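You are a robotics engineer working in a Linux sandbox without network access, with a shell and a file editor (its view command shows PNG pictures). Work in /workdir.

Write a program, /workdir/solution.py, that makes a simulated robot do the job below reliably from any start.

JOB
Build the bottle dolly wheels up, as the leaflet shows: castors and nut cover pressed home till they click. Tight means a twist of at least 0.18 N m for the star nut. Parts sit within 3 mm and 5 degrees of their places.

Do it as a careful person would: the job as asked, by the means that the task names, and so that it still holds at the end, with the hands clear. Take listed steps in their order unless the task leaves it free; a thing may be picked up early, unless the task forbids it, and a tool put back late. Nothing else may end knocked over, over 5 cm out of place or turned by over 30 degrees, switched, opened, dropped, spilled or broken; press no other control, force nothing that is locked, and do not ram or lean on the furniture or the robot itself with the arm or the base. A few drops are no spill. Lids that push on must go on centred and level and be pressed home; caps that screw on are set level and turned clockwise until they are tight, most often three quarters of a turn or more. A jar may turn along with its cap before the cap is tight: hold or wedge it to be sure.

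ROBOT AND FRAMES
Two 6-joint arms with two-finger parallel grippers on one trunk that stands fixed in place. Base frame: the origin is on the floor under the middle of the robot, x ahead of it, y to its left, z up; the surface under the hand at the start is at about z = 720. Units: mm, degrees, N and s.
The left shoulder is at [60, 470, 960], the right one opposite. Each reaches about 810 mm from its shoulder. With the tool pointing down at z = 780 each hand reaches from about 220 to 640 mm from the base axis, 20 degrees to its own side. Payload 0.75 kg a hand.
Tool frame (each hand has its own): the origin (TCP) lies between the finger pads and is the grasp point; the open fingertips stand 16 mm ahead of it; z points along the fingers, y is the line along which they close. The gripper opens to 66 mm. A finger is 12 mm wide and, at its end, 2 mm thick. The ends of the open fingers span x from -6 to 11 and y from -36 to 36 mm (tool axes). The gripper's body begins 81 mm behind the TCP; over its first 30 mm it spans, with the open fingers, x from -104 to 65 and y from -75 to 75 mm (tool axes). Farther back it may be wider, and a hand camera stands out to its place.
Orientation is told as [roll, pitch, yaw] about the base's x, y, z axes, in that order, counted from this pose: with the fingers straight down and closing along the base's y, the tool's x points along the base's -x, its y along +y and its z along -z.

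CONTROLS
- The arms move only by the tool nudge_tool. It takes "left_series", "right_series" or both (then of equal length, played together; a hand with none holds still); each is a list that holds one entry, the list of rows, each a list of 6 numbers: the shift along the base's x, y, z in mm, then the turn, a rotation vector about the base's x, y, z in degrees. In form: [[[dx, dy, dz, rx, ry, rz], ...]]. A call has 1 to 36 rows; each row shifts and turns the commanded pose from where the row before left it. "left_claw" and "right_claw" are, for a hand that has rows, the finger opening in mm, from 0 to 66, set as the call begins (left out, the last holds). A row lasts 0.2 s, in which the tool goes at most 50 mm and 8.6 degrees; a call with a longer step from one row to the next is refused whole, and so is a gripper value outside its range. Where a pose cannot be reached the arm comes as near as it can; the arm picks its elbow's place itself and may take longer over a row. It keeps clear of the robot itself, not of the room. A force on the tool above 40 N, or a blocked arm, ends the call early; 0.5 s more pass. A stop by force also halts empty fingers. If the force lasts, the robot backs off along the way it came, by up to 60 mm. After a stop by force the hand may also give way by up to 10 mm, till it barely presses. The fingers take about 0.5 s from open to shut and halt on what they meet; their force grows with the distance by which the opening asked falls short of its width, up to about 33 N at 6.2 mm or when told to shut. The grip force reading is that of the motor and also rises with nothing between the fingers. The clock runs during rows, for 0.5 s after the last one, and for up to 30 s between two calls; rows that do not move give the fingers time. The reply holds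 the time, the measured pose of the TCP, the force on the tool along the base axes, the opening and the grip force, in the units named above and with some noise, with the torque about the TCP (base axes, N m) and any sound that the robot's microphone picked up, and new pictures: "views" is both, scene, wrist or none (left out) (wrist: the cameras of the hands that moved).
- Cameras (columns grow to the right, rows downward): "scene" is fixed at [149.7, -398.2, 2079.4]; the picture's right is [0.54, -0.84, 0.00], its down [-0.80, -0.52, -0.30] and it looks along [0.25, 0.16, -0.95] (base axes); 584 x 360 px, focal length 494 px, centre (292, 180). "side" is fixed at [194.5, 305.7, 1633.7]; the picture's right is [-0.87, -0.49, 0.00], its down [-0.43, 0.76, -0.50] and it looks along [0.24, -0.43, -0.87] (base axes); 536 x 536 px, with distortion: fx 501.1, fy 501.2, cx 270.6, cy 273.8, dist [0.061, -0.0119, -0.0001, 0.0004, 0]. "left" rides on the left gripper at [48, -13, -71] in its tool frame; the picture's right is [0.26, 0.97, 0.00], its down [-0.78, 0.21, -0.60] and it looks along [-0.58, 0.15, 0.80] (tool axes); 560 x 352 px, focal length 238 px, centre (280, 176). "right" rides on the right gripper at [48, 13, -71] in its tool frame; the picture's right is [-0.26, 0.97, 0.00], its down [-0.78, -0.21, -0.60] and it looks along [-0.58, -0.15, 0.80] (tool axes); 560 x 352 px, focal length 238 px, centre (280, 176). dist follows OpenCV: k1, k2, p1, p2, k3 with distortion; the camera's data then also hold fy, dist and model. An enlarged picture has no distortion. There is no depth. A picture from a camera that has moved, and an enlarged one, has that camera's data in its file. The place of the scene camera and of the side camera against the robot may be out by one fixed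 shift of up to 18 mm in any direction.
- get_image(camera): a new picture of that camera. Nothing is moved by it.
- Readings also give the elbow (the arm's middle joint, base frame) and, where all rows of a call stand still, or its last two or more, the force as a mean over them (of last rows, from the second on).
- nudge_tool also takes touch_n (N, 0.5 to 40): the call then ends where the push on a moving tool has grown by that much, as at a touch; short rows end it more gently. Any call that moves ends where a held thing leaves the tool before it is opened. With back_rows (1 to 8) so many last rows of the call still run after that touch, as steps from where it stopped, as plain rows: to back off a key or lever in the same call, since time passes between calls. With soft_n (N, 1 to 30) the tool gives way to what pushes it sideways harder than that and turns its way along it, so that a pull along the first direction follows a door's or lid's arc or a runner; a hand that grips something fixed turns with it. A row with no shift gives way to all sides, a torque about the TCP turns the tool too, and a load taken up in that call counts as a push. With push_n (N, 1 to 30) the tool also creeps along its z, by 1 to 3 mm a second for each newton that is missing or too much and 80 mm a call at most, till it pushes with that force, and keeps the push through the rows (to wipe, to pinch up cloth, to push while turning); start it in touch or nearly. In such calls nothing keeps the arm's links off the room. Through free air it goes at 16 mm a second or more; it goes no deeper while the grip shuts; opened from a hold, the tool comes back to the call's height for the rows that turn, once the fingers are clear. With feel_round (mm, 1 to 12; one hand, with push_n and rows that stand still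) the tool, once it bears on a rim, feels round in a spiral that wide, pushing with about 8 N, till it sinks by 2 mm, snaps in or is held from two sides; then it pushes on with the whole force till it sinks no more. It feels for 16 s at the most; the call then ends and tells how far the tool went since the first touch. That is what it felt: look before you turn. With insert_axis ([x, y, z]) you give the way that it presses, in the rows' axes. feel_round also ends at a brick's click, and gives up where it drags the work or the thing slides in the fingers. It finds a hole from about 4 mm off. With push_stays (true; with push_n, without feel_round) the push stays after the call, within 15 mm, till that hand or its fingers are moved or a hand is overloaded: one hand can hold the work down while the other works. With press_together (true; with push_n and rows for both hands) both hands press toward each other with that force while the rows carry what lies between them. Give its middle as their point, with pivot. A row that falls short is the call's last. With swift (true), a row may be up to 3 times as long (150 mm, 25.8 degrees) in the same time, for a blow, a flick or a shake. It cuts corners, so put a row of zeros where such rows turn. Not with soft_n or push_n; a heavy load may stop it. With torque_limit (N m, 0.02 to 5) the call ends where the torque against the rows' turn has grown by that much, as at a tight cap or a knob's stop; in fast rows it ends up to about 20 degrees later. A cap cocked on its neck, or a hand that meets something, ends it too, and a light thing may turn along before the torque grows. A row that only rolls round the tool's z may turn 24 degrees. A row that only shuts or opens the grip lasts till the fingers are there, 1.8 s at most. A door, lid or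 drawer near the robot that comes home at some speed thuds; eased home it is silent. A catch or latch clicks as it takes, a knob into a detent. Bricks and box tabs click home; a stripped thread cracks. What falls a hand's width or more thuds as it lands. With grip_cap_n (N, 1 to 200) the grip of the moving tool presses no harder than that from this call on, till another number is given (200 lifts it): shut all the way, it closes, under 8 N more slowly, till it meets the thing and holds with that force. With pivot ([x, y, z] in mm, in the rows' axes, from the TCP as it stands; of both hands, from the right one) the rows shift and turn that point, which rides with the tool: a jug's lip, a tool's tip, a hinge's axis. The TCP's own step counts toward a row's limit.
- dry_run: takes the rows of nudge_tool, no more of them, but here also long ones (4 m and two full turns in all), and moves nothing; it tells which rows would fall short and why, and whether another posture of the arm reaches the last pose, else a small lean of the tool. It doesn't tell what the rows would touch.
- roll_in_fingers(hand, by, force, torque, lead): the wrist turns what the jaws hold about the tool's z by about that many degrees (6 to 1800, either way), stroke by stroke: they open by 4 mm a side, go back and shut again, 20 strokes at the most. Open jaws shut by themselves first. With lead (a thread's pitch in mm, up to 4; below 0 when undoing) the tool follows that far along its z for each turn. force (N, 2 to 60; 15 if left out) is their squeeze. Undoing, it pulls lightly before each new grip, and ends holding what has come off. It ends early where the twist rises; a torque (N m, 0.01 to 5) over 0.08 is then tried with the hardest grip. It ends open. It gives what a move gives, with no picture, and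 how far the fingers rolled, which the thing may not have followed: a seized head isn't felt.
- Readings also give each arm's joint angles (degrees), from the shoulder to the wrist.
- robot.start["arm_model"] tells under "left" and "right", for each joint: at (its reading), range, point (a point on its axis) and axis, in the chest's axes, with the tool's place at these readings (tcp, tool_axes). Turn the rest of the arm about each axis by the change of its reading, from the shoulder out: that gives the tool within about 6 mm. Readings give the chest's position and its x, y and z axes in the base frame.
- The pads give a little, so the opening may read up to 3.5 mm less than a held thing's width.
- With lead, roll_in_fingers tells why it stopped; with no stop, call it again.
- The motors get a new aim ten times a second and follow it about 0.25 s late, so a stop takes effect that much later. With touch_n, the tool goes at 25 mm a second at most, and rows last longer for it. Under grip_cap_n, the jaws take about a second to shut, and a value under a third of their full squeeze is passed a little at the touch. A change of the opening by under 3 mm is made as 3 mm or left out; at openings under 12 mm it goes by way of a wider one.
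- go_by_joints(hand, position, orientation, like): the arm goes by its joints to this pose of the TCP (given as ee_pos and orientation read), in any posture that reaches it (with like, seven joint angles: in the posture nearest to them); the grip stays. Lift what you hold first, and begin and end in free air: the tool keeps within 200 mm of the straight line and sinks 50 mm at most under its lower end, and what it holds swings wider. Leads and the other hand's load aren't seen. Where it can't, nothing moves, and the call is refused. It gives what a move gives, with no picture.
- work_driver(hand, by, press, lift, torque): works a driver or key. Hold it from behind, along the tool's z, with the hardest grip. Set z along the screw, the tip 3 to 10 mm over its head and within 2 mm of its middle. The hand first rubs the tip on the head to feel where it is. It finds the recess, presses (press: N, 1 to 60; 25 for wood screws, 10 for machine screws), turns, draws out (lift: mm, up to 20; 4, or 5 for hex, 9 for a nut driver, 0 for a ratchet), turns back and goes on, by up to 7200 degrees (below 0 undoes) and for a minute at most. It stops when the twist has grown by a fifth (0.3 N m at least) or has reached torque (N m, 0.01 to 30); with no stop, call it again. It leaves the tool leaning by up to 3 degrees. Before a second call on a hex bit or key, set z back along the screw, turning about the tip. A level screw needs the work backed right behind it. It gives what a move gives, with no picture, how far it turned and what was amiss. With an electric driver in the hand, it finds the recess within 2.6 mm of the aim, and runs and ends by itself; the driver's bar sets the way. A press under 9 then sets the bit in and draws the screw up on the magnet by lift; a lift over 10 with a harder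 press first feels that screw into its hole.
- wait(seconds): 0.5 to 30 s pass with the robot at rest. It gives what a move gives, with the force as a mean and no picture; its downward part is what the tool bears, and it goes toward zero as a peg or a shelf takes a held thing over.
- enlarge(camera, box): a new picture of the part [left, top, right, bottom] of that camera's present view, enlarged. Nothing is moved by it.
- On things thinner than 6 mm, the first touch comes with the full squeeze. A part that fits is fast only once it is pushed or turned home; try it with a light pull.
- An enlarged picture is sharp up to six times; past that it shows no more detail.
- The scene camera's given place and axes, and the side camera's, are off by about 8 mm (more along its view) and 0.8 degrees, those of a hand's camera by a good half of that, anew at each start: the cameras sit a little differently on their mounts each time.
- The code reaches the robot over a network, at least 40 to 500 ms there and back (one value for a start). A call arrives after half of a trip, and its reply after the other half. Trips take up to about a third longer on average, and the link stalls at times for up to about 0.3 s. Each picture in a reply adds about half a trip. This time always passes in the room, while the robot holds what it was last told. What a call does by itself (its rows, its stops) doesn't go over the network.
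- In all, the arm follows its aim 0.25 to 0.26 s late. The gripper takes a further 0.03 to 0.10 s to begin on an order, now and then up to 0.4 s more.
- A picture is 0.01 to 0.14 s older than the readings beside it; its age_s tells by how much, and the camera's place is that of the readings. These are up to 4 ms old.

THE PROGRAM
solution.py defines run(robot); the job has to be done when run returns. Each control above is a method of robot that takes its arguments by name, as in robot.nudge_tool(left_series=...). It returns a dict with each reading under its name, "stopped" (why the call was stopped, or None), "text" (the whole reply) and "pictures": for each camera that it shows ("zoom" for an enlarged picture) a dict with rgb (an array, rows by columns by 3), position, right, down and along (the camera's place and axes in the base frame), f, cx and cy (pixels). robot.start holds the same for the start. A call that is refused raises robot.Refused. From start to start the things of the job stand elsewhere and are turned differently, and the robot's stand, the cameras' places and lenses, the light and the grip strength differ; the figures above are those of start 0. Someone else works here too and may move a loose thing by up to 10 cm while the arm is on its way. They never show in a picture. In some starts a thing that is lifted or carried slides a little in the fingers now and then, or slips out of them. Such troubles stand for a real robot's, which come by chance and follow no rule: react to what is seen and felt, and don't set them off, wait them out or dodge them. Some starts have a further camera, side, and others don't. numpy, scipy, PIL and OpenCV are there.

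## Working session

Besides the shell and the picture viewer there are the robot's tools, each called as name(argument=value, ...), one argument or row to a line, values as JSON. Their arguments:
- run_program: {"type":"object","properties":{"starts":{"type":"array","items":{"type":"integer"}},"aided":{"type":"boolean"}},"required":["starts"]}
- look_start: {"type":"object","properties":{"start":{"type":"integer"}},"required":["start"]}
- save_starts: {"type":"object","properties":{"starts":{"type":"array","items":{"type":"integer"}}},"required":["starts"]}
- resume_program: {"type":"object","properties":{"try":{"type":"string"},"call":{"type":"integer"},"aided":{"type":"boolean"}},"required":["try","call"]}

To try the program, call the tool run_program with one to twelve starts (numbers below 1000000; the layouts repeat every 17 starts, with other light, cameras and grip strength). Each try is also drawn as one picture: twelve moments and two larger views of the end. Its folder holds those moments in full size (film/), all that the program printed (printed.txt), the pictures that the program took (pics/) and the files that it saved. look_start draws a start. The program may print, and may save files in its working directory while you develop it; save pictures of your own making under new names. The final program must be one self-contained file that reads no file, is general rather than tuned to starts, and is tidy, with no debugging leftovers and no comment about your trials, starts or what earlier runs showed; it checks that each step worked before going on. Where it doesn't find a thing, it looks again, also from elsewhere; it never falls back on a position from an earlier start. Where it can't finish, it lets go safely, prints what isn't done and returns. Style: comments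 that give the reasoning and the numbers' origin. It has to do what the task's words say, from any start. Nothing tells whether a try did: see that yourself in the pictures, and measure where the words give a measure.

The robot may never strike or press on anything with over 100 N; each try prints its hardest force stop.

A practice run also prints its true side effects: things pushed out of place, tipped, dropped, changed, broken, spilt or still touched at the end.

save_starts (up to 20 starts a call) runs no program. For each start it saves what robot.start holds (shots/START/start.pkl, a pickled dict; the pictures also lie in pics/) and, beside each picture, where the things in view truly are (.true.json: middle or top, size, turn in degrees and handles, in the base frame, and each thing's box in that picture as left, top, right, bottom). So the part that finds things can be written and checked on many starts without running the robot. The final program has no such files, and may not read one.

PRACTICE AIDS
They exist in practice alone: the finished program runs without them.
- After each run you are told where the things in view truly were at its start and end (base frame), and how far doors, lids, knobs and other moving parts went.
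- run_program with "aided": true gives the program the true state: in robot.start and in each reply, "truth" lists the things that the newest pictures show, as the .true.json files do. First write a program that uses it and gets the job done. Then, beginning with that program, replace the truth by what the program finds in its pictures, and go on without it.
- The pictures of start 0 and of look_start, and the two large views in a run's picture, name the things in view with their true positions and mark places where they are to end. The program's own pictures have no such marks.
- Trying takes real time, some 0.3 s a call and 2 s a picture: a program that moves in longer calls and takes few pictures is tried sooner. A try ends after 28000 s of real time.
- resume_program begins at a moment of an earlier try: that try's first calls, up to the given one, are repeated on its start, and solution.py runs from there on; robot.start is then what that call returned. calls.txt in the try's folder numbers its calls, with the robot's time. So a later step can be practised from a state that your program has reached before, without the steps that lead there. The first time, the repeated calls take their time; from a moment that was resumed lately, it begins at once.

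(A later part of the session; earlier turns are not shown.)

```bash
cd /workdir; cat src/f_bench.py src/g_look.py src/h_calibrate.py
```

```text
# ---------------------------------------------------------------------------------------------
# The bench: what is known to be where, and moving the hands among it.
# ---------------------------------------------------------------------------------------------

PARKED = {'left': np.array([40.0, -25, 115, 0, 80, 0]), 'right': np.array([-40.0, -25, 115, 0, 80, 0])}
ROOM = 20.0  # kept free in travel, where the hand lags and cuts corners


class Thing:
    def __init__(self, kind, where):
        self.kind, self.shape, self.pose = kind, kind.shape, where

    @property
    def centre(self):
        return place(self.pose, self.shape.centre)

    @property
    def tilt(self):
        return angle_between(self.pose[:3, 2], UP)

    def surround(self, reach):
        """Points that span the thing and this much round it."""
        corners = box((-reach, reach), (-reach, reach), (0,))
        return (place(self.pose, self.shape.hull)[:, None] + corners).reshape(-1, 3)


def travel_time(a, b):
    """Roughly, in seconds: the wrist turns by 42 degrees a second, the big joints by 25."""
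    return np.max(np.abs(a - b) / [25, 25, 30, 42, 42, 42], -1)


class Bench:
    def __init__(self, robot):
        self.robot = robot
        self.left, self.right = Hand(robot, 'left'), Hand(robot, 'right')
        self.things = []
        self.wall = None
        # Until the parts are known, the hands keep above the tallest: a castor in its block.
        self.floor = TABLE + 78

    def other(self, hand):
        return self.left if hand is self.right else self.right

    def all(self, kind):
        return [thing for thing in self.things if thing.kind is kind]

    def obstacles(self, hand, ignore=()):
        other = self.other(hand)
        fixed = [(ROBOT_DECK, pose())] + ([] if self.wall is None else [(WALL, self.wall)])
        return ([(t.shape, t.pose) for t in self.things if t is not hand.load and t not in ignore]
                + fixed + other.fingers() + other.body(other.q))

    def gap(self, parts, obstacles, limit=ROOM):
        """The least distance of these (shape, pose) pairs from the table and the obstacles."""
        points = np.vstack([place(where, shape.skin) for shape, where in parts])
        limit = min(limit, points[:, 2].min() - self.floor)
        for shape, where in obstacles:
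            if any(np.linalg.norm(place(at, part.centre) - place(where, shape.centre))
                   < part.radius + shape.radius + limit for part, at in parts):
                limit = shape.distance(place(inv(where), points), limit)
        return limit

    def room(self, hand, q, opening=None, ignore=(), loaded=True):
        tool = hand.tool_at(q)
        parts = hand.fingers(tool, opening) + hand.body(q)
        if loaded and hand.load:
            parts.append((hand.load.shape, tool @ hand.hold))
        return self.gap(parts, self.obstacles(hand, ignore))

    def passes(self, hand, stops, opening):
        """Whether the way through these postures has full room, except near its tight ends."""
        path = np.vstack([np.linspace(a, b, int(travel_time(a, b) * 10) + 2)[1:] for a, b in zip(stops, stops[1:])])
        tips = hand.tool_at(path)[:, :3, 3]
        needed = np.full(len(path), ROOM - 0.1)
        for end in (stops[0], stops[-1]):
            away = np.linalg.norm(tips - hand.tool_at(end)[:3, 3], axis=1)
            needed = np.minimum(needed, self.room(hand, end, opening) - 2 + 0.2 * away)
        return all(self.room(hand, q, opening) >= least for q, least in zip(path, needed))

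    def detours(self, hand, goal):
        def raised(q, height):
            tool = hand.tool_at(q)
            inward = unit((SHOULDERS[hand.side] - tool[:3, 3]) * [1, 1, 0])
            ways = [shifted(tool, height * (UP + share * inward)) for share in (0, 0.3, 0.7)]
            return [hand.joints(way) for way in ways if np.isfinite(hand.strain(way))][:1]

        yield []
        for height in (30, 70, 130, 200):
            up, down = raised(hand.q, height), raised(goal, height)
            yield from (up, down, up + down)
        yield raised(hand.q, 100) + [PARKED[hand.side]] + raised(goal, 100)

    def go(self, hand, goal, rest=0, opening=None):
        """Takes a hand to a posture by the shortest way that is free."""
        widest = max(hand.width, opening or 0)
        for stops in self.detours(hand, goal):
            if self.passes(hand, [hand.q, *stops, goal], widest):
                return hand.follow([*stops, goal], rest=rest, opening=opening)
        raise Setback(f'the {hand.side} hand has no free way')

    def park(self, *hands):
        for hand in hands:
            if travel_time(hand.q, PARKED[hand.side]) > 0.2:
                self.go(hand, PARKED[hand.side])


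# ---------------------------------------------------------------------------------------------
# Looking for things: first with the scene camera, then closely with a hand's.
# ---------------------------------------------------------------------------------------------

# The tool's turns that are tried for a look. What lies ahead on the tool's axis shows between the
# fingertips.
VIEW_AXES = np.array([rz(yaw) @ ry(lean) @ rx(roll) @ DOWN_AXES for yaw in range(-180, 180, 15)
                      for lean in range(-48, 37, 12) for roll in range(-30, 31, 15)])
# Doubts about a pose, along and about the base's axes: of a thing that may lie anyhow, and of one
# that stands flat.
LOOSE, STANDING = np.array([10, 10, 6, 10, 10, 15.0]), np.array([10, 10, 3, 1, 1, 15.0])
# Squares (x, y, reach) that cover the table as far as the hands can get.
FIELD = [(x, y, 135) for y in (-530, -260, 10, 280) for x in (340, 610)]
# The share of a thing's edges that must be in view to find it, and to follow it from a known pose.
LEAST_SEEN, GLIMPSE = 0.25, 0.07


def convincing(sighting, least_seen=LEAST_SEEN, bar=0.78):
    """Right fits bear out some 75 % of the edges, wrong ones 55 % at the most."""
    return sighting.edges + sighting.colour / 4 > bar and sighting.colour > 0.3 and sighting.seen > least_seen


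class Lookout(Bench):
    def __init__(self, robot):
        super().__init__(robot)
        self.scene = camera_pose(robot.start['pictures']['scene'])

    def overhead(self, points):
        """A picture from the scene camera, enlarged about these points."""
        data = enlarged(self.robot, 'scene', self.robot.start['pictures']['scene'], self.scene, points)
        hands = [part for hand in (self.left, self.right) for part in hand.body(hand.q) + hand.fingers()]
        return Picture(data, self.scene, hands + [(ROBOT_DECK, pose())])

    def in_the_way(self, picture, centre, radius, subject=None):
        """The known things that may hide some of a ball from the camera, and the other hand."""
        eye = picture.pose[:3, 3]
        farther = max(self.left, self.right, key=lambda hand: np.linalg.norm((hand.tool @ hand.mount)[:3, 3] - eye))
        return [(shape, where) for shape, where in [(t.shape, t.pose) for t in self.things if t is not subject]
                + farther.fingers() + farther.body(farther.q)
                if np.linalg.norm(np.cross(place(where, shape.centre) - centre, unit(eye - centre))) < shape.radius + radius]

    def vacant(self, shape, where, subject=None):
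        """Whether a shape could be there, without being in a known thing."""
        core = place(where, thinned(shape.skin, 200))
        return all(np.mean(t.shape.depth(place(inv(t.pose), core)) > -2) < 0.15
                   for t in self.things if t is not subject and t.kind not in (TRAY, RACK)
                   and np.linalg.norm(t.centre - place(where, shape.centre)) < t.shape.radius + shape.radius)

    def examine(self, picture, shape, guesses, spread, subject=None, capture=4.0, free=False):
        """The best fit from some guessed poses; with free, of those clear of all other things."""
        best = Sighting(pose())
        for where in guesses:
            view = picture.behind(self.in_the_way(picture, place(where, shape.centre), shape.radius, subject))
            sighting = fit(view, shape, where, spread, capture=capture)
            if (sighting.score > best.score and sighting.seen > LEAST_SEEN
                    and (not free or self.vacant(shape, sighting.pose, subject))):
                best = sighting
        return best

    def doubt(self, picture, kind, stances):
        """The scene camera is too far off to tell a thing's height, or a slight tilt."""
        loose = kind is CASTOR or any(s[2, 2] < 0.99 for s in stances)
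        distant = [1, 1, 0.1, 1, 1, 1] if loose else [1, 1, 0.1, 0.05, 0.05, 1]
        return (LOOSE if loose else STANDING) * (distant if picture.pose is self.scene else 1)

    def identify(self, picture, thing, reach, stances):
        """Searches round a thing's place for it, in all these stances."""
        shape, spread, guesses = thing.shape, self.doubt(picture, thing.kind, stances), []
        for _, where in sweep(picture, shape, stances, thing.centre, reach, 3)[:200]:
            apart = (offset(where, guess, shape.centre) for guess in guesses)
            if (len(guesses) < 8 and all(np.linalg.norm(a / [6, 6, 6, 20, 20, 20]) > 1 for a in apart)
                    and self.vacant(shape, where, thing)):
                guesses.append(where)
        best = self.examine(picture, shape, guesses, spread, thing, free=True)
        for _ in range(3 * (spread[3] > 1)):  # a fair fit may lie beside a good one
            if 0.48 < best.edges < 0.74:
                guesses = [moved(best.pose, np.r_[0, 0, 0, turn], shape.centre)
                           for turn in np.vstack([np.eye(3), -np.eye(3)]) * 14]
                best = max(best, self.examine(picture, shape, guesses, spread, thing, free=True),
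                           key=lambda s: s.score)
        return best

    def spot(self, eye, kind, stances, square, wanted):
        """Up to so many new things of a kind in a square (x, y, reach), in pictures from an eye.
        A wide picture only proposes places; a close picture of each decides."""
        centre, reach = np.array([*square[:2], TABLE + 20]), square[2]
        around = reach + kind.shape.radius
        picture = eye(centre + box((-around, around), (-around, around), (0,)))
        found, tried = [], []
        few = stances if len(stances) < 200 else stances[:24] + stances[24::5]
        for score, where in sweep(picture, kind.shape, few, centre, reach, wanted + 3):
            thing = Thing(kind, where)
            if score < 0.4 or len(found) == wanted or len(tried) == wanted + 3:
                break
            if (thing.centre[0] > 205 and all(np.linalg.norm(thing.centre - t) > 25 for t in tried)
                    and self.vacant(kind.shape, where)):
                tried.append(thing.centre)
                sighting = self.identify(eye(thing.surround(30)), thing, 25, stances)
                if convincing(sighting):
                    thing.pose = sighting.pose
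                    found.append(thing)
                    self.things.append(thing)
        return found

    def locate(self, hand, thing, thorough=False):
        """Corrects a thing's pose from where the hand is, and returns whether it was found. It
        is expected at its last place, but someone may have moved it by up to 10 cm."""
        kind, picture = thing.kind, hand.picture(thing.surround(15))
        spread = LOOSE if thing.tilt > 5 or kind is CASTOR else STANDING
        best = self.examine(picture, thing.shape, [thing.pose], spread, thing)
        for reach in (20, 110):
            if convincing(best) and not (thorough and reach == 20):
                break
            picture = picture if reach == 20 else hand.picture(thing.surround(reach))
            stances = kind.usual + kind.rare * (thorough and reach == 20)
            best = max(best, self.identify(picture, thing, reach, stances), key=lambda s: s.score)
        if convincing(best):
            thing.pose = kind.nearest_twin(best.pose, thing.pose)
        return convincing(best)

    def locate_neighbours(self, hand, thing):
        """Corrects the poses of what the fingers have to miss when they go for a thing."""
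        picture = hand.picture(thing.surround(70))
        for other in self.things:
            if other is not thing and other.shape.distance(place(inv(other.pose), [thing.centre]), 70) < 70:
                tray = other.kind in (TRAY, RACK)
                view = picture.behind(self.in_the_way(picture, other.centre, other.shape.radius, other))
                sighting = fit(view, other.shape, other.pose, (3, 3, 1, 0.2, 0.2, 1) if tray else (3,) * 6)
                if convincing(sighting) or tray and sighting.edges > 0.5 and sighting.seen > 0.15:
                    other.pose = sighting.pose

    def inspect(self, hand, thing, thorough=False):
        """Goes to look at a thing, if need be from two sides, and returns whether it was found."""
        first = None
        for _ in range(2):
            self.view(hand, thing.centre, 60 + 0.7 * thing.shape.radius, first)
            if self.locate(hand, thing, thorough):
                self.locate_neighbours(hand, thing)
                return True
            first = hand.q
        return False

    def nearer_hand(self, point):
        return self.left if point[1] > 0 else self.right

    def search(self, kind, wanted, likely):
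        """Looks for things of a kind till so many are known: in the likely squares and then all
        over the table, with the scene camera and then with the hands' cameras."""
        everywhere = sorted(FIELD, key=lambda square: np.hypot(*np.subtract(square[:2], likely[0][:2])))
        for by_hand, squares, stances in ((False, likely, kind.usual), (True, likely, kind.usual + kind.rare),
                                          (False, everywhere, kind.usual + kind.rare),
                                          (True, everywhere, kind.usual + kind.rare)):
            for square in squares:
                missing = wanted - len(self.all(kind))
                if missing <= 0:
                    return
                hand = self.nearer_hand(square)
                if by_hand:
                    self.park(self.other(hand))
                    try:
                        self.view(hand, np.array([*square[:2], TABLE]), 220)
                    except Setback:
                        continue
                else:
                    self.park(self.left, self.right)
                self.spot(hand.picture if by_hand else self.overhead, kind, stances, square, missing)
        if len(self.all(kind)) < wanted:
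            raise Setback(f'a {kind.name} is nowhere in sight')

    def viewpoints(self, hand, point, back):
        """Postures for a look at a point from about back mm ahead of the fingers, the best first:
        steep, unstrained, near at hand, and with nothing in the line of sight."""
        backs = np.repeat([back, 1.5 * back, 2.2 * back], len(VIEW_AXES))
        axes = np.tile(VIEW_AXES, (3, 1, 1))
        tools = pose(point - backs[:, None] * axes[:, :, 2], axes)
        postures, eyes = hand.joints(tools), (tools @ hand.mount)[:, :3, 3]
        costs = (hand.strain(tools) + (angle_between(eyes - point, UP) / 25) ** 2
                 + 0.4 * travel_time(postures, hand.q) + 3 * (backs / back - 1))
        for k in np.argsort(costs)[:min(300, np.isfinite(costs).sum())]:
            if self.room(hand, postures[k], 66) >= ROOM:
                yield postures[k]

    def view(self, hand, point, back, unlike=None):
        """Takes a hand where it sees a point, from another side than from the posture unlike."""
        for q in self.viewpoints(hand, point, back):
            if unlike is None or angle_between(*((hand.tool_at(p) @ hand.mount)[:3, 3] - point for p in (q, unlike))) > 20:
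                return self.go(hand, q, 2, None if hand.load else 66)
        raise Setback(f'the {hand.side} hand cannot get a view')


# ---------------------------------------------------------------------------------------------
# Calibration. The joints read up to 4 degrees wrong, each by a constant amount, and the cameras
# sit a few mm off. Both follow from looking at the hub from several postures.
# ---------------------------------------------------------------------------------------------

class Calibration:
    """Unknown are six joint offsets, the camera's shift and turn on its mount, and the hub's
    x, y, z and yaw."""

    DOUBT = np.array([2.5] * 6 + [5] * 3 + [0.5] * 3 + [200, 200, 2.5, 60])
    NOISE = np.repeat([0.3, 0.1], 3)  # what this model leaves unexplained in a sighting

    def __init__(self, hand, hub):
        self.hand = hand
        self.prior = np.r_[np.zeros(12), hub[:2, 3], TABLE, heading(hub[:3, 0])]
        self.guess, self.covariance = self.prior, np.diag(self.DOUBT ** 2)
        self.reads, self.seen, self.weights, self.misfit = [], [], [], 0.0

    @property
    def hub(self):
        return pose(self.guess[12:15], rz(self.guess[15]))

    def mount(self, guess):
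        return self.hand.given_mount @ pose(guess[6:9], rot(guess[9:12]))

    def misses(self, guess, reads, seen):
        hubs = forward(self.hand.side, reads + guess[:6]) @ self.mount(guess) @ seen
        return np.c_[(hubs[:, :3, :3] - np.eye(3)) @ HUB.shape.centre + hubs[:, :3, 3] - guess[12:15],
                     rotvec(hubs[:, :3, :3] @ rz(-guess[15]))]

    def add(self, picture, sighting):
        self.reads.append(self.hand.q)
        self.seen.append(inv(picture.pose) @ HUB.nearest_twin(sighting.pose, self.hub))
        covariance = np.linalg.inv(sighting.information) + np.diag(self.NOISE ** 2)
        self.weights.append(np.linalg.cholesky(np.linalg.inv(covariance)).T)
        reads, seen, weights = np.array(self.reads), np.array(self.seen), np.array(self.weights)
        result = least_squares(lambda guess: np.r_[(weights @ self.misses(guess, reads, seen)[..., None]).ravel(),
                                                   (guess - self.prior) / self.DOUBT], self.guess)
        self.guess, self.covariance = result.x, np.linalg.inv(result.jac.T @ result.jac)
        self.misfit = np.sqrt(np.mean(result.fun ** 2))
        self.hand.offsets, self.hand.mount = self.guess[:6].copy(), self.mount(self.guess)

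    def telling_postures(self):
        """Postures that look at the hub, in the order of how much they would tell for their time."""
        axes = np.tile(VIEW_AXES, (3, 1, 1))
        backs = np.repeat([105, 150, 210], len(VIEW_AXES))
        tools = pose(place(self.hub, HUB.shape.centre) - backs[:, None] * axes[:, :, 2], axes)
        # The first looks keep higher, as the hand may yet be 40 mm lower than it reads.
        lowest = TABLE + (150 if len(self.reads) < 3 else 118)
        tools = tools[(self.hand.strain(tools) < 0.5) & (tools[:, 2, 3] > lowest)]
        reads, seen = self.hand.joints(tools), inv(tools @ self.hand.mount) @ self.hub
        slopes = np.stack([self.misses(self.guess + 0.01 * step, reads, seen) for step in np.eye(16)], -1)
        slopes = (slopes - self.misses(self.guess, reads, seen)[..., None]) / 0.01 / (2 * self.NOISE[:, None])
        gain = np.linalg.slogdet(np.eye(6) + slopes @ self.covariance @ np.swapaxes(slopes, 1, 2))[1]
        slant = angle_between((tools @ self.hand.mount)[:, :3, 3] - self.hub[:3, 3], UP)
        cost = 0.25 * travel_time(reads, self.hand.q) + (np.maximum(slant - 25, 0) / 15) ** 2 + 2 * strain(reads)
        return reads[np.argsort(cost - gain)]


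class Surveyor(Lookout):
    def spot_hub(self):
        """The hub's pose as the scene camera sees it, with the hands out of its way."""
        self.park(self.left, self.right)
        squares = [(*hub.centre[:2], 20) for hub in self.all(HUB)] + [(430, -40, 240), (430, -40, 400)]
        self.things = [thing for thing in self.things if thing.kind is not HUB]
        for square in squares:
            for hub in self.spot(self.overhead, HUB, HUB.usual, square, 1):
                return hub.pose
        raise Setback('the hub is not in sight')

    def sight_hub(self, hand, calibration):
        hub, = self.all(HUB)
        hub.pose = calibration.hub
        for reach, slack in ((20, 0), (45, 28), (150, 42))[len(calibration.reads) < 3:]:
            picture = hand.picture(hub.surround(reach))
            guesses = [found for height in range(-slack, slack + 1, 14) for found in sweep(
                picture, HUB.shape, [shifted(s, height * UP) for s in HUB.usual], hub.centre, reach, 1)[:2]]
            guesses = [where for _, where in sorted(guesses, key=lambda found: -found[0])[:3]]
            sighting = self.examine(picture, HUB.shape, guesses, (30, 30, 30, 8, 8, 8), hub, 6)
            if convincing(sighting):
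                return calibration.add(picture, sighting)

    def calibrate(self, hand):
        """Calibrates a hand, and makes it agree with the scene camera about the hub. The first
        hand then sets the scene camera's place, and the scene camera that of the second."""
        before = self.spot_hub()
        if self.wall is None:
            self.wall = pose([before[0, 3] + 150, -250, TABLE])
        hand.offsets, hand.base, hand.mount = np.zeros(6), np.zeros(3), hand.given_mount
        calibration, visited = Calibration(hand, before), []
        while len(calibration.reads) < 9 and len(visited) < 14 and calibration.misfit < 4:
            fresh = (q for q in calibration.telling_postures()[:400] if all(travel_time(q, v) > 0.3 for v in visited))
            goal = next((q for q in fresh if self.room(hand, q, 66) >= ROOM), None)
            if goal is None:
                break
            visited.append(goal)
            self.go(hand, goal, 3, 66)
            self.sight_hub(hand, calibration)
        after = HUB.nearest_twin(self.spot_hub(), calibration.hub)
        if np.linalg.norm(after[:2, 3] - before[:2, 3]) > 3:
            raise Setback('the hub was moved while the hand looked at it')
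        if len(calibration.reads) < 6 or calibration.misfit > 2.5:
            raise Setback(f'the looks of the {hand.side} hand at the hub do not agree')
        twist = wrap(heading(after[:3, 0]) - heading(calibration.hub[:3, 0]))
        hand.offsets[0] += twist
        hand.base = UP * (TABLE - calibration.hub[2, 3])
        seen = shifted(turned(calibration.hub, twist * UP, SHOULDERS[hand.side]), hand.base)
        if hand is self.right:
            self.scene = shifted(self.scene, seen[:3, 3] - after[:3, 3])
            self.all(HUB)[0].pose = seen
        else:
            hand.base += (after[:3, 3] - seen[:3, 3]) * [1, 1, 0]
```

```bash
cd /workdir; cat src/i_handle.py src/j_dolly.py
```

```text
# ---------------------------------------------------------------------------------------------
# Picking up and putting down.
# ---------------------------------------------------------------------------------------------

class Grips:
    """Ways to hold a part: the tool's poses in the part's frame and what each costs, with the
    part's width between the fingers and their opening on the way there."""

    def __init__(self, girth, opening, choices):
        self.girth, self.opening = girth, opening
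        self.tools, self.costs = (np.array(column) for column in zip(*choices))


def backed(tool, distance):
    return tool @ pose([0, 0, -distance])


def from_above(point, turn, lean=0, roll=0):
    """With lean below 0 the fingers point away from the camera's side."""
    return pose(point, rz(turn) @ ry(lean) @ rx(roll) @ DOWN_AXES)


def by_the_middle(height, turns, leans):
    """Grips with the fingertips, which stand 16 mm ahead of the tool's point, at this height."""
    return [(backed(from_above((0, 0, height + 5 + abs(lean) / 14), turn, lean), 11), (lean / 15) ** 2)
            for turn in turns for lean in leans]


BY_STUD = Grips(13, 40, by_the_middle(30, range(0, 360, 15), range(-40, 41, 8)))
BY_BOSS = Grips(37.4, 56, by_the_middle(6, range(0, 360, 15), range(-30, 31, 6)))
BY_FLANGE = Grips(45, 62, by_the_middle(2, range(0, 360, 15), range(-42, 43, 6)))
UPRIGHT = Grips(45, 62, by_the_middle(1, range(0, 360, 5), (0,)))
BY_RIM = Grips(28, 48, by_the_middle(2, range(0, 360, 15), range(-36, 37, 6)))
BY_SIDES = Grips(30, 44, [(from_above((x, 0, 23), 180, lean), (lean / 20) ** 2 + (x + 5) / 30)
                          for x in (-5, 7, 20) for lean in range(-30, 11, 5)])
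BY_WAIST = Grips(30, 44, [(from_above((0, 0, 23), turn, lean), (lean / 20) ** 2)
                          for turn in (0, 180) for lean in range(-30, 31, 10)])
# Leaning across an arm holds it by its edges, which will do for carrying it.
ANYHOW = Grips(30, 48, [(from_above((x, 0, 23 + 0.3 * abs(roll)), turn, lean, roll),
                         (lean / 25) ** 2 + (roll / 10) ** 2 + abs(x) / 25)
                        for x in (-25, 0, 25) for turn in (0, 180) for lean in range(-40, 41, 10)
                        for roll in range(-30, 31, 6)])
BY_EARS = Grips(27.8, 48, [(from_above((4, 0, 43), turn, lean), (lean / 15) ** 2)
                           for turn in (0, 180) for lean in range(-40, 41, 5)])


class Handler(Surveyor):
    def clear_at(self, hand, tool, openings, ignore=(), extra=()):
        """The room for the gripper at a pose and on its way in."""
        obstacles = self.obstacles(hand, ignore) + list(extra)
        return min(self.gap(hand.fingers(backed(tool, back), opening) + hand.body(hand.joints(backed(tool, back))),
                            obstacles, 6) for back, opening in itertools.product((0, 15, 35), openings))

    def choose(self, hand, thing, grips, targets=None):
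        """The best of these grips on a thing, and the best of the targets (poses for the thing)
        with it, as (cost, tool in the thing's frame, target); None if there is none."""
        tools = thing.pose @ grips.tools
        costs = (grips.costs + hand.strain(tools) + hand.strain(backed(tools, 55))
                 + 0.1 * travel_time(hand.joints(tools), hand.q) + (angle_between(tools[:, :3, 2], -UP) / 45) ** 4)
        if targets is not None:
            ends = np.array(targets)[None] @ grips.tools[:, None]
            later = (hand.strain(ends) + hand.strain(shifted(ends, 50 * UP))
                     + 0.1 * travel_time(hand.joints(ends), hand.joints(tools)[:, None]))
            costs = costs + later.min(1)
        best = None
        for k in np.argsort(costs)[:min(150, np.isfinite(costs).sum())]:
            if best and costs[k] > best[0]:
                break
            room = min(self.clear_at(hand, tools[k], [grips.opening]),
                       self.clear_at(hand, tools[k], [grips.girth], [thing]))
            target = None
            if room > 1 and targets is not None:
                usable = np.argsort(later[k])[:min(6, np.isfinite(later[k]).sum())]
                target = next((targets[j] for j in usable
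                               if self.clear_at(hand, ends[k, j], [grips.girth + 12], [thing]) > 1), None)
                room = -1 if target is None else room
            cost = costs[k] + (4 - min(room, 4)) ** 2 / 3
            if room > 1 and (best is None or cost < best[0]):
                best = cost, grips.tools[k], target
        return best

    def reach_for(self, hand, thing, grips, grip):
        """Brings the open fingers round a thing, after a last look at it from just before."""
        skin = place(inv(grip), thing.shape.skin)
        mouth = 20 - skin[(np.abs(skin[:, :2]) < [14, 40]).all(1), 2].min()
        self.go(hand, hand.joints(backed(thing.pose @ grip, max(55, mouth + 10))), 2, grips.opening)
        before = thing.pose
        if not self.locate(hand, thing):
            raise Lost(thing)
        if np.linalg.norm(offset(thing.pose, before, grip[:3, 3]) / [8, 8, 8, 8, 8, 8]) > 1:
            raise Setback(f'the {thing.kind.name} was not where it had been')
        tool = thing.pose @ grip
        hand.check(hand.shift(hand.line_up(tool, tool[:3, 2], mouth, within=1.0)))
        miss = tool[:3, 3] - hand.tool[:3, 3]
        if np.linalg.norm(miss) > 6:
            hand.shift(-tool[:3, 2] * mouth)
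            raise Setback(f'the fingers did not get round the {thing.kind.name}')
        if miss @ tool[:3, 2] > 1:
            hand.check(hand.shift(tool[:3, 2] * (miss @ tool[:3, 2])))

    def close_on(self, hand, thing, grips, grip):
        """The pads draw the part into their middle and square it to them."""
        hold = inv(hand.tool) @ thing.pose
        hand.grip(0)
        if not -5 < hand.width - grips.girth < 6:
            hand.grip(grips.opening)
            hand.shift(-hand.tool[:3, 2] * 40)
            raise Setback(f'the fingers did not get hold of the {thing.kind.name}')
        hold = moved(hold, offset(inv(grip), hold, grip[:3, 3]) * [0, 1, 0, 1, 0, 1], grip[:3, 3])
        hand.load, hand.hold, hand.girth, hand.grips = thing, hold, hand.width, grips

    def measure_hold(self, hand):
        """Finds how the load sits in the fingers, which shift it as they close and may let it slide.
        As it must be there, a lower bar will do: the dark parts show few edges from so near."""
        thing, picture = hand.load, hand.picture(hand.load.surround(6))
        slips = np.vstack([np.eye(6), -np.eye(6)])[::2] * [7, 7, 7, 12, 12, 12]
        best = Sighting(thing.pose)
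        for steps in ([np.zeros(6)], slips):
            guesses = [hand.tool @ moved(hand.hold, step, place(inv(hand.hold), (0, 0, 0))) for step in steps]
            best = max(best, self.examine(picture, thing.shape, guesses, (3, 3, 3, 4, 4, 4), thing, 4),
                       key=lambda sighting: sighting.score - 0.02 * (sighting is not best))
            if convincing(best):
                break
        if convincing(best, bar=0.68):
            thing.pose, hand.hold = best.pose, inv(hand.tool) @ best.pose
        return convincing(best, bar=0.68)

    def grasp(self, hand, things, grips, targets=None):
        """Looks at whichever of the things is the easiest to take to one of the targets, and
        shuts the fingers on it. Returns that target; None if no grip will do."""
        for thing in things[:1] if len(things) == 1 else self.by_ease(hand, things, grips, targets):
            if not self.inspect(hand, thing):
                raise Lost(thing)
            choice = self.choose(hand, thing, grips, targets)
            if choice:
                self.reach_for(hand, thing, grips, choice[1])
                self.close_on(hand, thing, grips, choice[1])
                return thing.pose if targets is None else choice[2]
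        return None

    def by_ease(self, hand, things, grips, targets):
        choices = [(self.choose(hand, thing, grips, targets), thing) for thing in things]
        return [thing for _, thing in sorted((c for c in choices if c[0]), key=lambda c: c[0][0])]

    def lift(self, hand, height=40):
        hand.follow(hand.straight(shifted(hand.tool, height * UP), 8), pace=10, rest=1)
        self.measure_hold(hand)

    def let_go(self, hand, back=45):
        hand.relax()
        opening, hand.load = hand.girth + 16, None
        hand.grip(opening)
        hand.follow(hand.straight(backed(hand.tool, back), 10), pace=15, rest=1)

    def put_down(self, hand, target):
        """Sets the load on the table or a tray."""
        self.go(hand, hand.joints(shifted(target, 30 * UP) @ inv(hand.hold)))
        hand.check(hand.shift(hand.line_up(shifted(target, -3 * UP) @ inv(hand.hold), -UP, 9, within=2.0), pace=3))
        thing = hand.load
        self.let_go(hand)
        thing.pose = pose([*thing.pose[:2, 3], target[2, 3]], target[:3, :3])


# ---------------------------------------------------------------------------------------------
# The dolly as far as it is built: where it stands, and bringing parts to their seats on it.
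# ---------------------------------------------------------------------------------------------

class Seat:
    """A place for a part: its pose on the member that bears it, the point of the part that has to
    find the way in, and how high above the seat the part first touches. A part is known to be in
    once it has sunk by 4 mm more, unless the seat is shallow: then it rests near the mouth till it
    is turned or pressed."""

    def __init__(self, kind, bearer, at, mouth, point=(0, 0, 0), shallow=False):
        self.kind, self.bearer, self.at, self.point, self.mouth = kind, bearer, at, np.array(point), mouth
        self.entered, self.slack = (mouth + 1, 1.7) if shallow else (mouth - 4.2, 4)
        self.part = None


class Builder(Handler):
    def __init__(self, robot):
        super().__init__(robot)
        self.hub = Thing(HUB, pose())
        self.members = [self.hub]  # with poses in the dolly's frame

    @property
    def dolly(self):
        return next(thing for thing in self.things if thing.kind.name in ('hub', 'dolly'))

    def mounted(self, kind):
        return [member for member in self.members if member.kind is kind]

    def target(self, seat, like=None):
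        """A seat's pose; for a part that may be turned anyhow, with the turn of like."""
        where = self.dolly.pose @ seat.bearer.pose @ seat.at
        return where if like is None or seat.kind.repeats == 1 else nearest_turn(where, like, 0)

    def rebuild(self):
        dolly = self.dolly
        dolly.kind = assembly([(member.kind, member.pose) for member in self.members])
        dolly.shape = dolly.kind.shape

    def misfit(self, thing, seat):
        """The shift and turn by which a part is off a seat."""
        return offset(thing.pose, self.target(seat, thing.pose), seat.point)

    def engaged(self, thing, seat):
        off = self.misfit(thing, seat)
        return np.linalg.norm(off[:2]) < seat.slack and -4 < off[2] < seat.entered and np.linalg.norm(off[3:5]) < 15

    def seated(self, thing, seat):
        """The task allows 3 mm and 5 degrees; some of that is left for the error of the look."""
        off = offset(thing.pose, self.target(seat, thing.pose), thing.shape.centre)
        return np.linalg.norm(off[:3]) < 2.4 and np.linalg.norm(off[3:]) < 4

    def track(self, hand, seat):
        """Refits the dolly in a picture of a seat's surroundings, and then by itself the member
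        that bears the seat, as each has some play. Returns the dolly's sighting."""
        dolly, reach = self.dolly, 50 + seat.kind.shape.radius
        picture = hand.picture(place(self.target(seat), seat.point) + box((-reach, reach), (-reach, reach), (0,)))
        picture = picture.behind(self.in_the_way(picture, dolly.centre, dolly.shape.radius, dolly))
        level = pose([*dolly.pose[:2, 3], TABLE], rz(heading(dolly.pose[:3, 0])))
        for capture in (4, 10):
            whole = fit(picture, dolly.shape, dolly.pose, (10, 10, 1, 0.1, 0.1, 15), level, capture)
            if convincing(whole, GLIMPSE):
                dolly.pose = whole.pose
                self.refit(picture, seat.bearer)
                break
        return whole

    def sight(self, hand, seat):
        """Brings the dolly's pose up to date, however far it has moved within the picture."""
        return (convincing(self.track(hand, seat), GLIMPSE)
                or self.locate(hand, self.dolly) and convincing(self.track(hand, seat), GLIMPSE))

    def refit(self, picture, member):
        frame = self.dolly.pose
        view = picture.behind([(m.shape, frame @ m.pose) for m in self.members if m is not member])
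        sighting = fit(view, member.shape, frame @ member.pose, (1.5, 1.5, 0.02, 0.02, 0.02, 2), capture=2.5)
        if convincing(sighting, 2 * GLIMPSE):
            member.pose = inv(frame) @ sighting.pose

    def best_spot(self):
        """Where to build: the right hand must reach the middle upright, to press and turn there;
        the dolly must be free to turn; and the nearer to the left hand the better."""
        hub = self.dolly.pose[:3, 3]
        spots = box(np.arange(250, 620, 5), np.arange(-220, 150, 5), (TABLE,))
        # The table's edge is not seen, but it is no farther off than the trays' near corners.
        edge = min(place(t.pose, t.shape.hull)[:, 0].min() for t in self.all(TRAY) + self.all(RACK))
        room = np.min([cKDTree(place(t.pose, t.shape.skin)[:, :2]).query(spots[:, :2])[0]
                       for t in self.things if t not in (self.dolly, self.left.load, self.right.load)], 0) - DOLLY_RADIUS
        right, left = (np.linalg.norm((spots - SHOULDERS[side])[:, :2], axis=1) for side in ('right', 'left'))
        front = max(edge - 10, 235) + ARM_RADIUS + SOCKET_X
        shortfalls = [30 - room, right - 555, front - spots[:, 0], spots[:, 0] - max(hub[0], front) - 10]
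        return spots[np.argmin(left + sum(np.maximum(s, 0) ** 2 for s in shortfalls) / 4)]

    def slide(self, hand, goal):
        """With the fingers on the dolly, slides and turns it on the table. They bear down a little,
        so as not to lift an arm off its peg."""
        dolly = self.dolly
        start, grip = dolly.pose, inv(dolly.pose) @ hand.tool
        change = offset(goal, start, np.zeros(3)) * [1, 1, 0, 0, 0, 1]
        count = int(max(np.linalg.norm(change[:3]) / 10, abs(change[5]) / 5)) + 1
        hand.follow([hand.joints(shifted(moved(start, change * k / count, np.zeros(3)), -2 * UP) @ grip)
                     for k in range(1, count + 1)], pace=12, rest=1)
        dolly.pose = moved(start, offset(hand.tool @ inv(grip), start, np.zeros(3)) * [1, 1, 0, 0, 0, 1], np.zeros(3))

    def vantages(self, hand, seat, tool):
        """Postures near a tool pose from which the camera sees a seat past the load."""
        bearer = self.dolly.pose @ seat.bearer.pose
        marks = place(bearer, thinned(seat.bearer.shape.points, 150))
        weights = 1 / (30 + np.linalg.norm(marks - place(self.target(seat), seat.point), axis=1))
        options = []
        for radius, angle, height in itertools.product((35, 60, 85, 115), range(0, 360, 30), (0, 30, 60)):
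            there = shifted(tool, rz(angle) @ [radius, 0, height])
            if np.isfinite(hand.strain(there)):
                view = View(hand.lens, there @ hand.mount, hand.fingers(there) + [(hand.load.shape, there @ hand.hold)])
                seen = np.average(view.shows(marks), weights=weights)
                options.append(((radius + height) / 600 - seen + 0.2 * hand.strain(there), hand.joints(there)))
        return (q for _, q in sorted(options, key=lambda option: option[0]) if self.room(hand, q) > 8)

    def take_aim(self, hand, seat, target):
        """Looks at the seat from beside it, and at the load."""
        over = shifted(target, (seat.mouth + 30) * UP) @ inv(hand.hold)
        for q in itertools.islice(self.vantages(hand, seat, over), 0, 9, 4):
            self.go(hand, q, 2)
            held = self.measure_hold(hand)
            if self.sight(hand, seat) and held:
                return
        raise Lost(self.dolly) if held else Setback(f'the {seat.kind.name} is not to be seen in the fingers')

    def hover(self, hand, seat, target, aside):
        """Brings the load 3 mm over its seat's mouth, and aside of it by so much outward from the
        shoulder and to the left. Looks from there correct the aim. Returns the step down to the mouth."""
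        outward = unit((target[:3, 3] - SHOULDERS[hand.side]) * [1, 1, 0])
        bias = aside[0] * outward + aside[1] * np.cross(UP, outward)
        for _ in range(3):
            mouth = shifted(self.target(seat, target), seat.mouth * UP + bias) @ inv(hand.hold)
            if np.linalg.norm(mouth[:3, 3] - hand.tool[:3, 3]) > 30:
                self.go(hand, hand.joints(shifted(mouth, 25 * UP)))
            step = hand.line_up(mouth, -UP, 3, place(hand.hold, seat.point))
            self.measure_hold(hand)
            sighting = self.track(hand, seat)
            if sighting.seen > 2 * GLIMPSE and not convincing(sighting, GLIMPSE):
                self.lift(hand, 25)
                raise Lost(self.dolly)
            off = self.misfit(hand.load, seat)[:3] - bias
            if np.linalg.norm(off[:2] - outward[:2] * (off @ outward) / 2) < 0.8:
                break
        return unit(step) * max(off[2] - seat.mouth, 0)

    def enter(self, hand, seat, target, aside):
        """Lowers the load a little way into its seat, and returns whether it went in. The load may
        tip in the fingers instead, so a look has to tell how far it has got."""
        for step in (self.hover(hand, seat, target, aside) - (seat.mouth - seat.entered + 3.5) * UP, -3 * UP):
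            hand.check(hand.shift(step, pace=2.5))
            if self.misfit(hand.load, seat)[2] > seat.entered + 1.8:
                break
            self.measure_hold(hand)
            self.track(hand, seat)
            if self.engaged(hand.load, seat):
                return True
        self.lift(hand, 12)
        return False

    def insert(self, hand, seat, target, short=0.5):
        """Gets the load into the mouth of its seat. A hand that is held up slides away from its
        shoulder as its aim sinks on; so it starts a little short."""
        for attempt, aside in enumerate(((0, 0), (0, 0), (-0.5, 1), (-0.5, -1), (1.5, 0), (-1.5, 0), (0, 2), (0, -2))):
            if self.engaged(hand.load, seat):
                return
            if attempt % 4 == 0:
                self.take_aim(hand, seat, target)
            self.enter(hand, seat, target, np.subtract(aside, (short, 0)))
        if not self.engaged(hand.load, seat):
            raise Setback(f'the {seat.kind.name} would not go onto its seat')

    def lower(self, hand, seat):
        hand.check(hand.shift(-UP * (self.misfit(hand.load, seat)[2] + 2), pace=4))

    def confirm(self, hand, thing, seat):
        """Checks by a look that a part that was let go sits on its seat, and counts it in."""
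        thing.pose = self.target(seat, thing.pose)
        for fresh_view in (False, True):
            if fresh_view:
                self.view(hand, thing.centre, 110, hand.q)
            if self.locate(hand, thing) and self.sight(hand, seat) and self.seated(thing, seat):
                where = self.target(seat, thing.pose)
                where = moved(where, offset(thing.pose, where, seat.point) * [0.5, 0.5, 0, 0, 0, 1], seat.point)
                seat.part = Thing(thing.kind, inv(self.dolly.pose) @ where)
                self.things.remove(thing)
                self.members.append(seat.part)
                return self.rebuild()
        raise Lost(thing)
```

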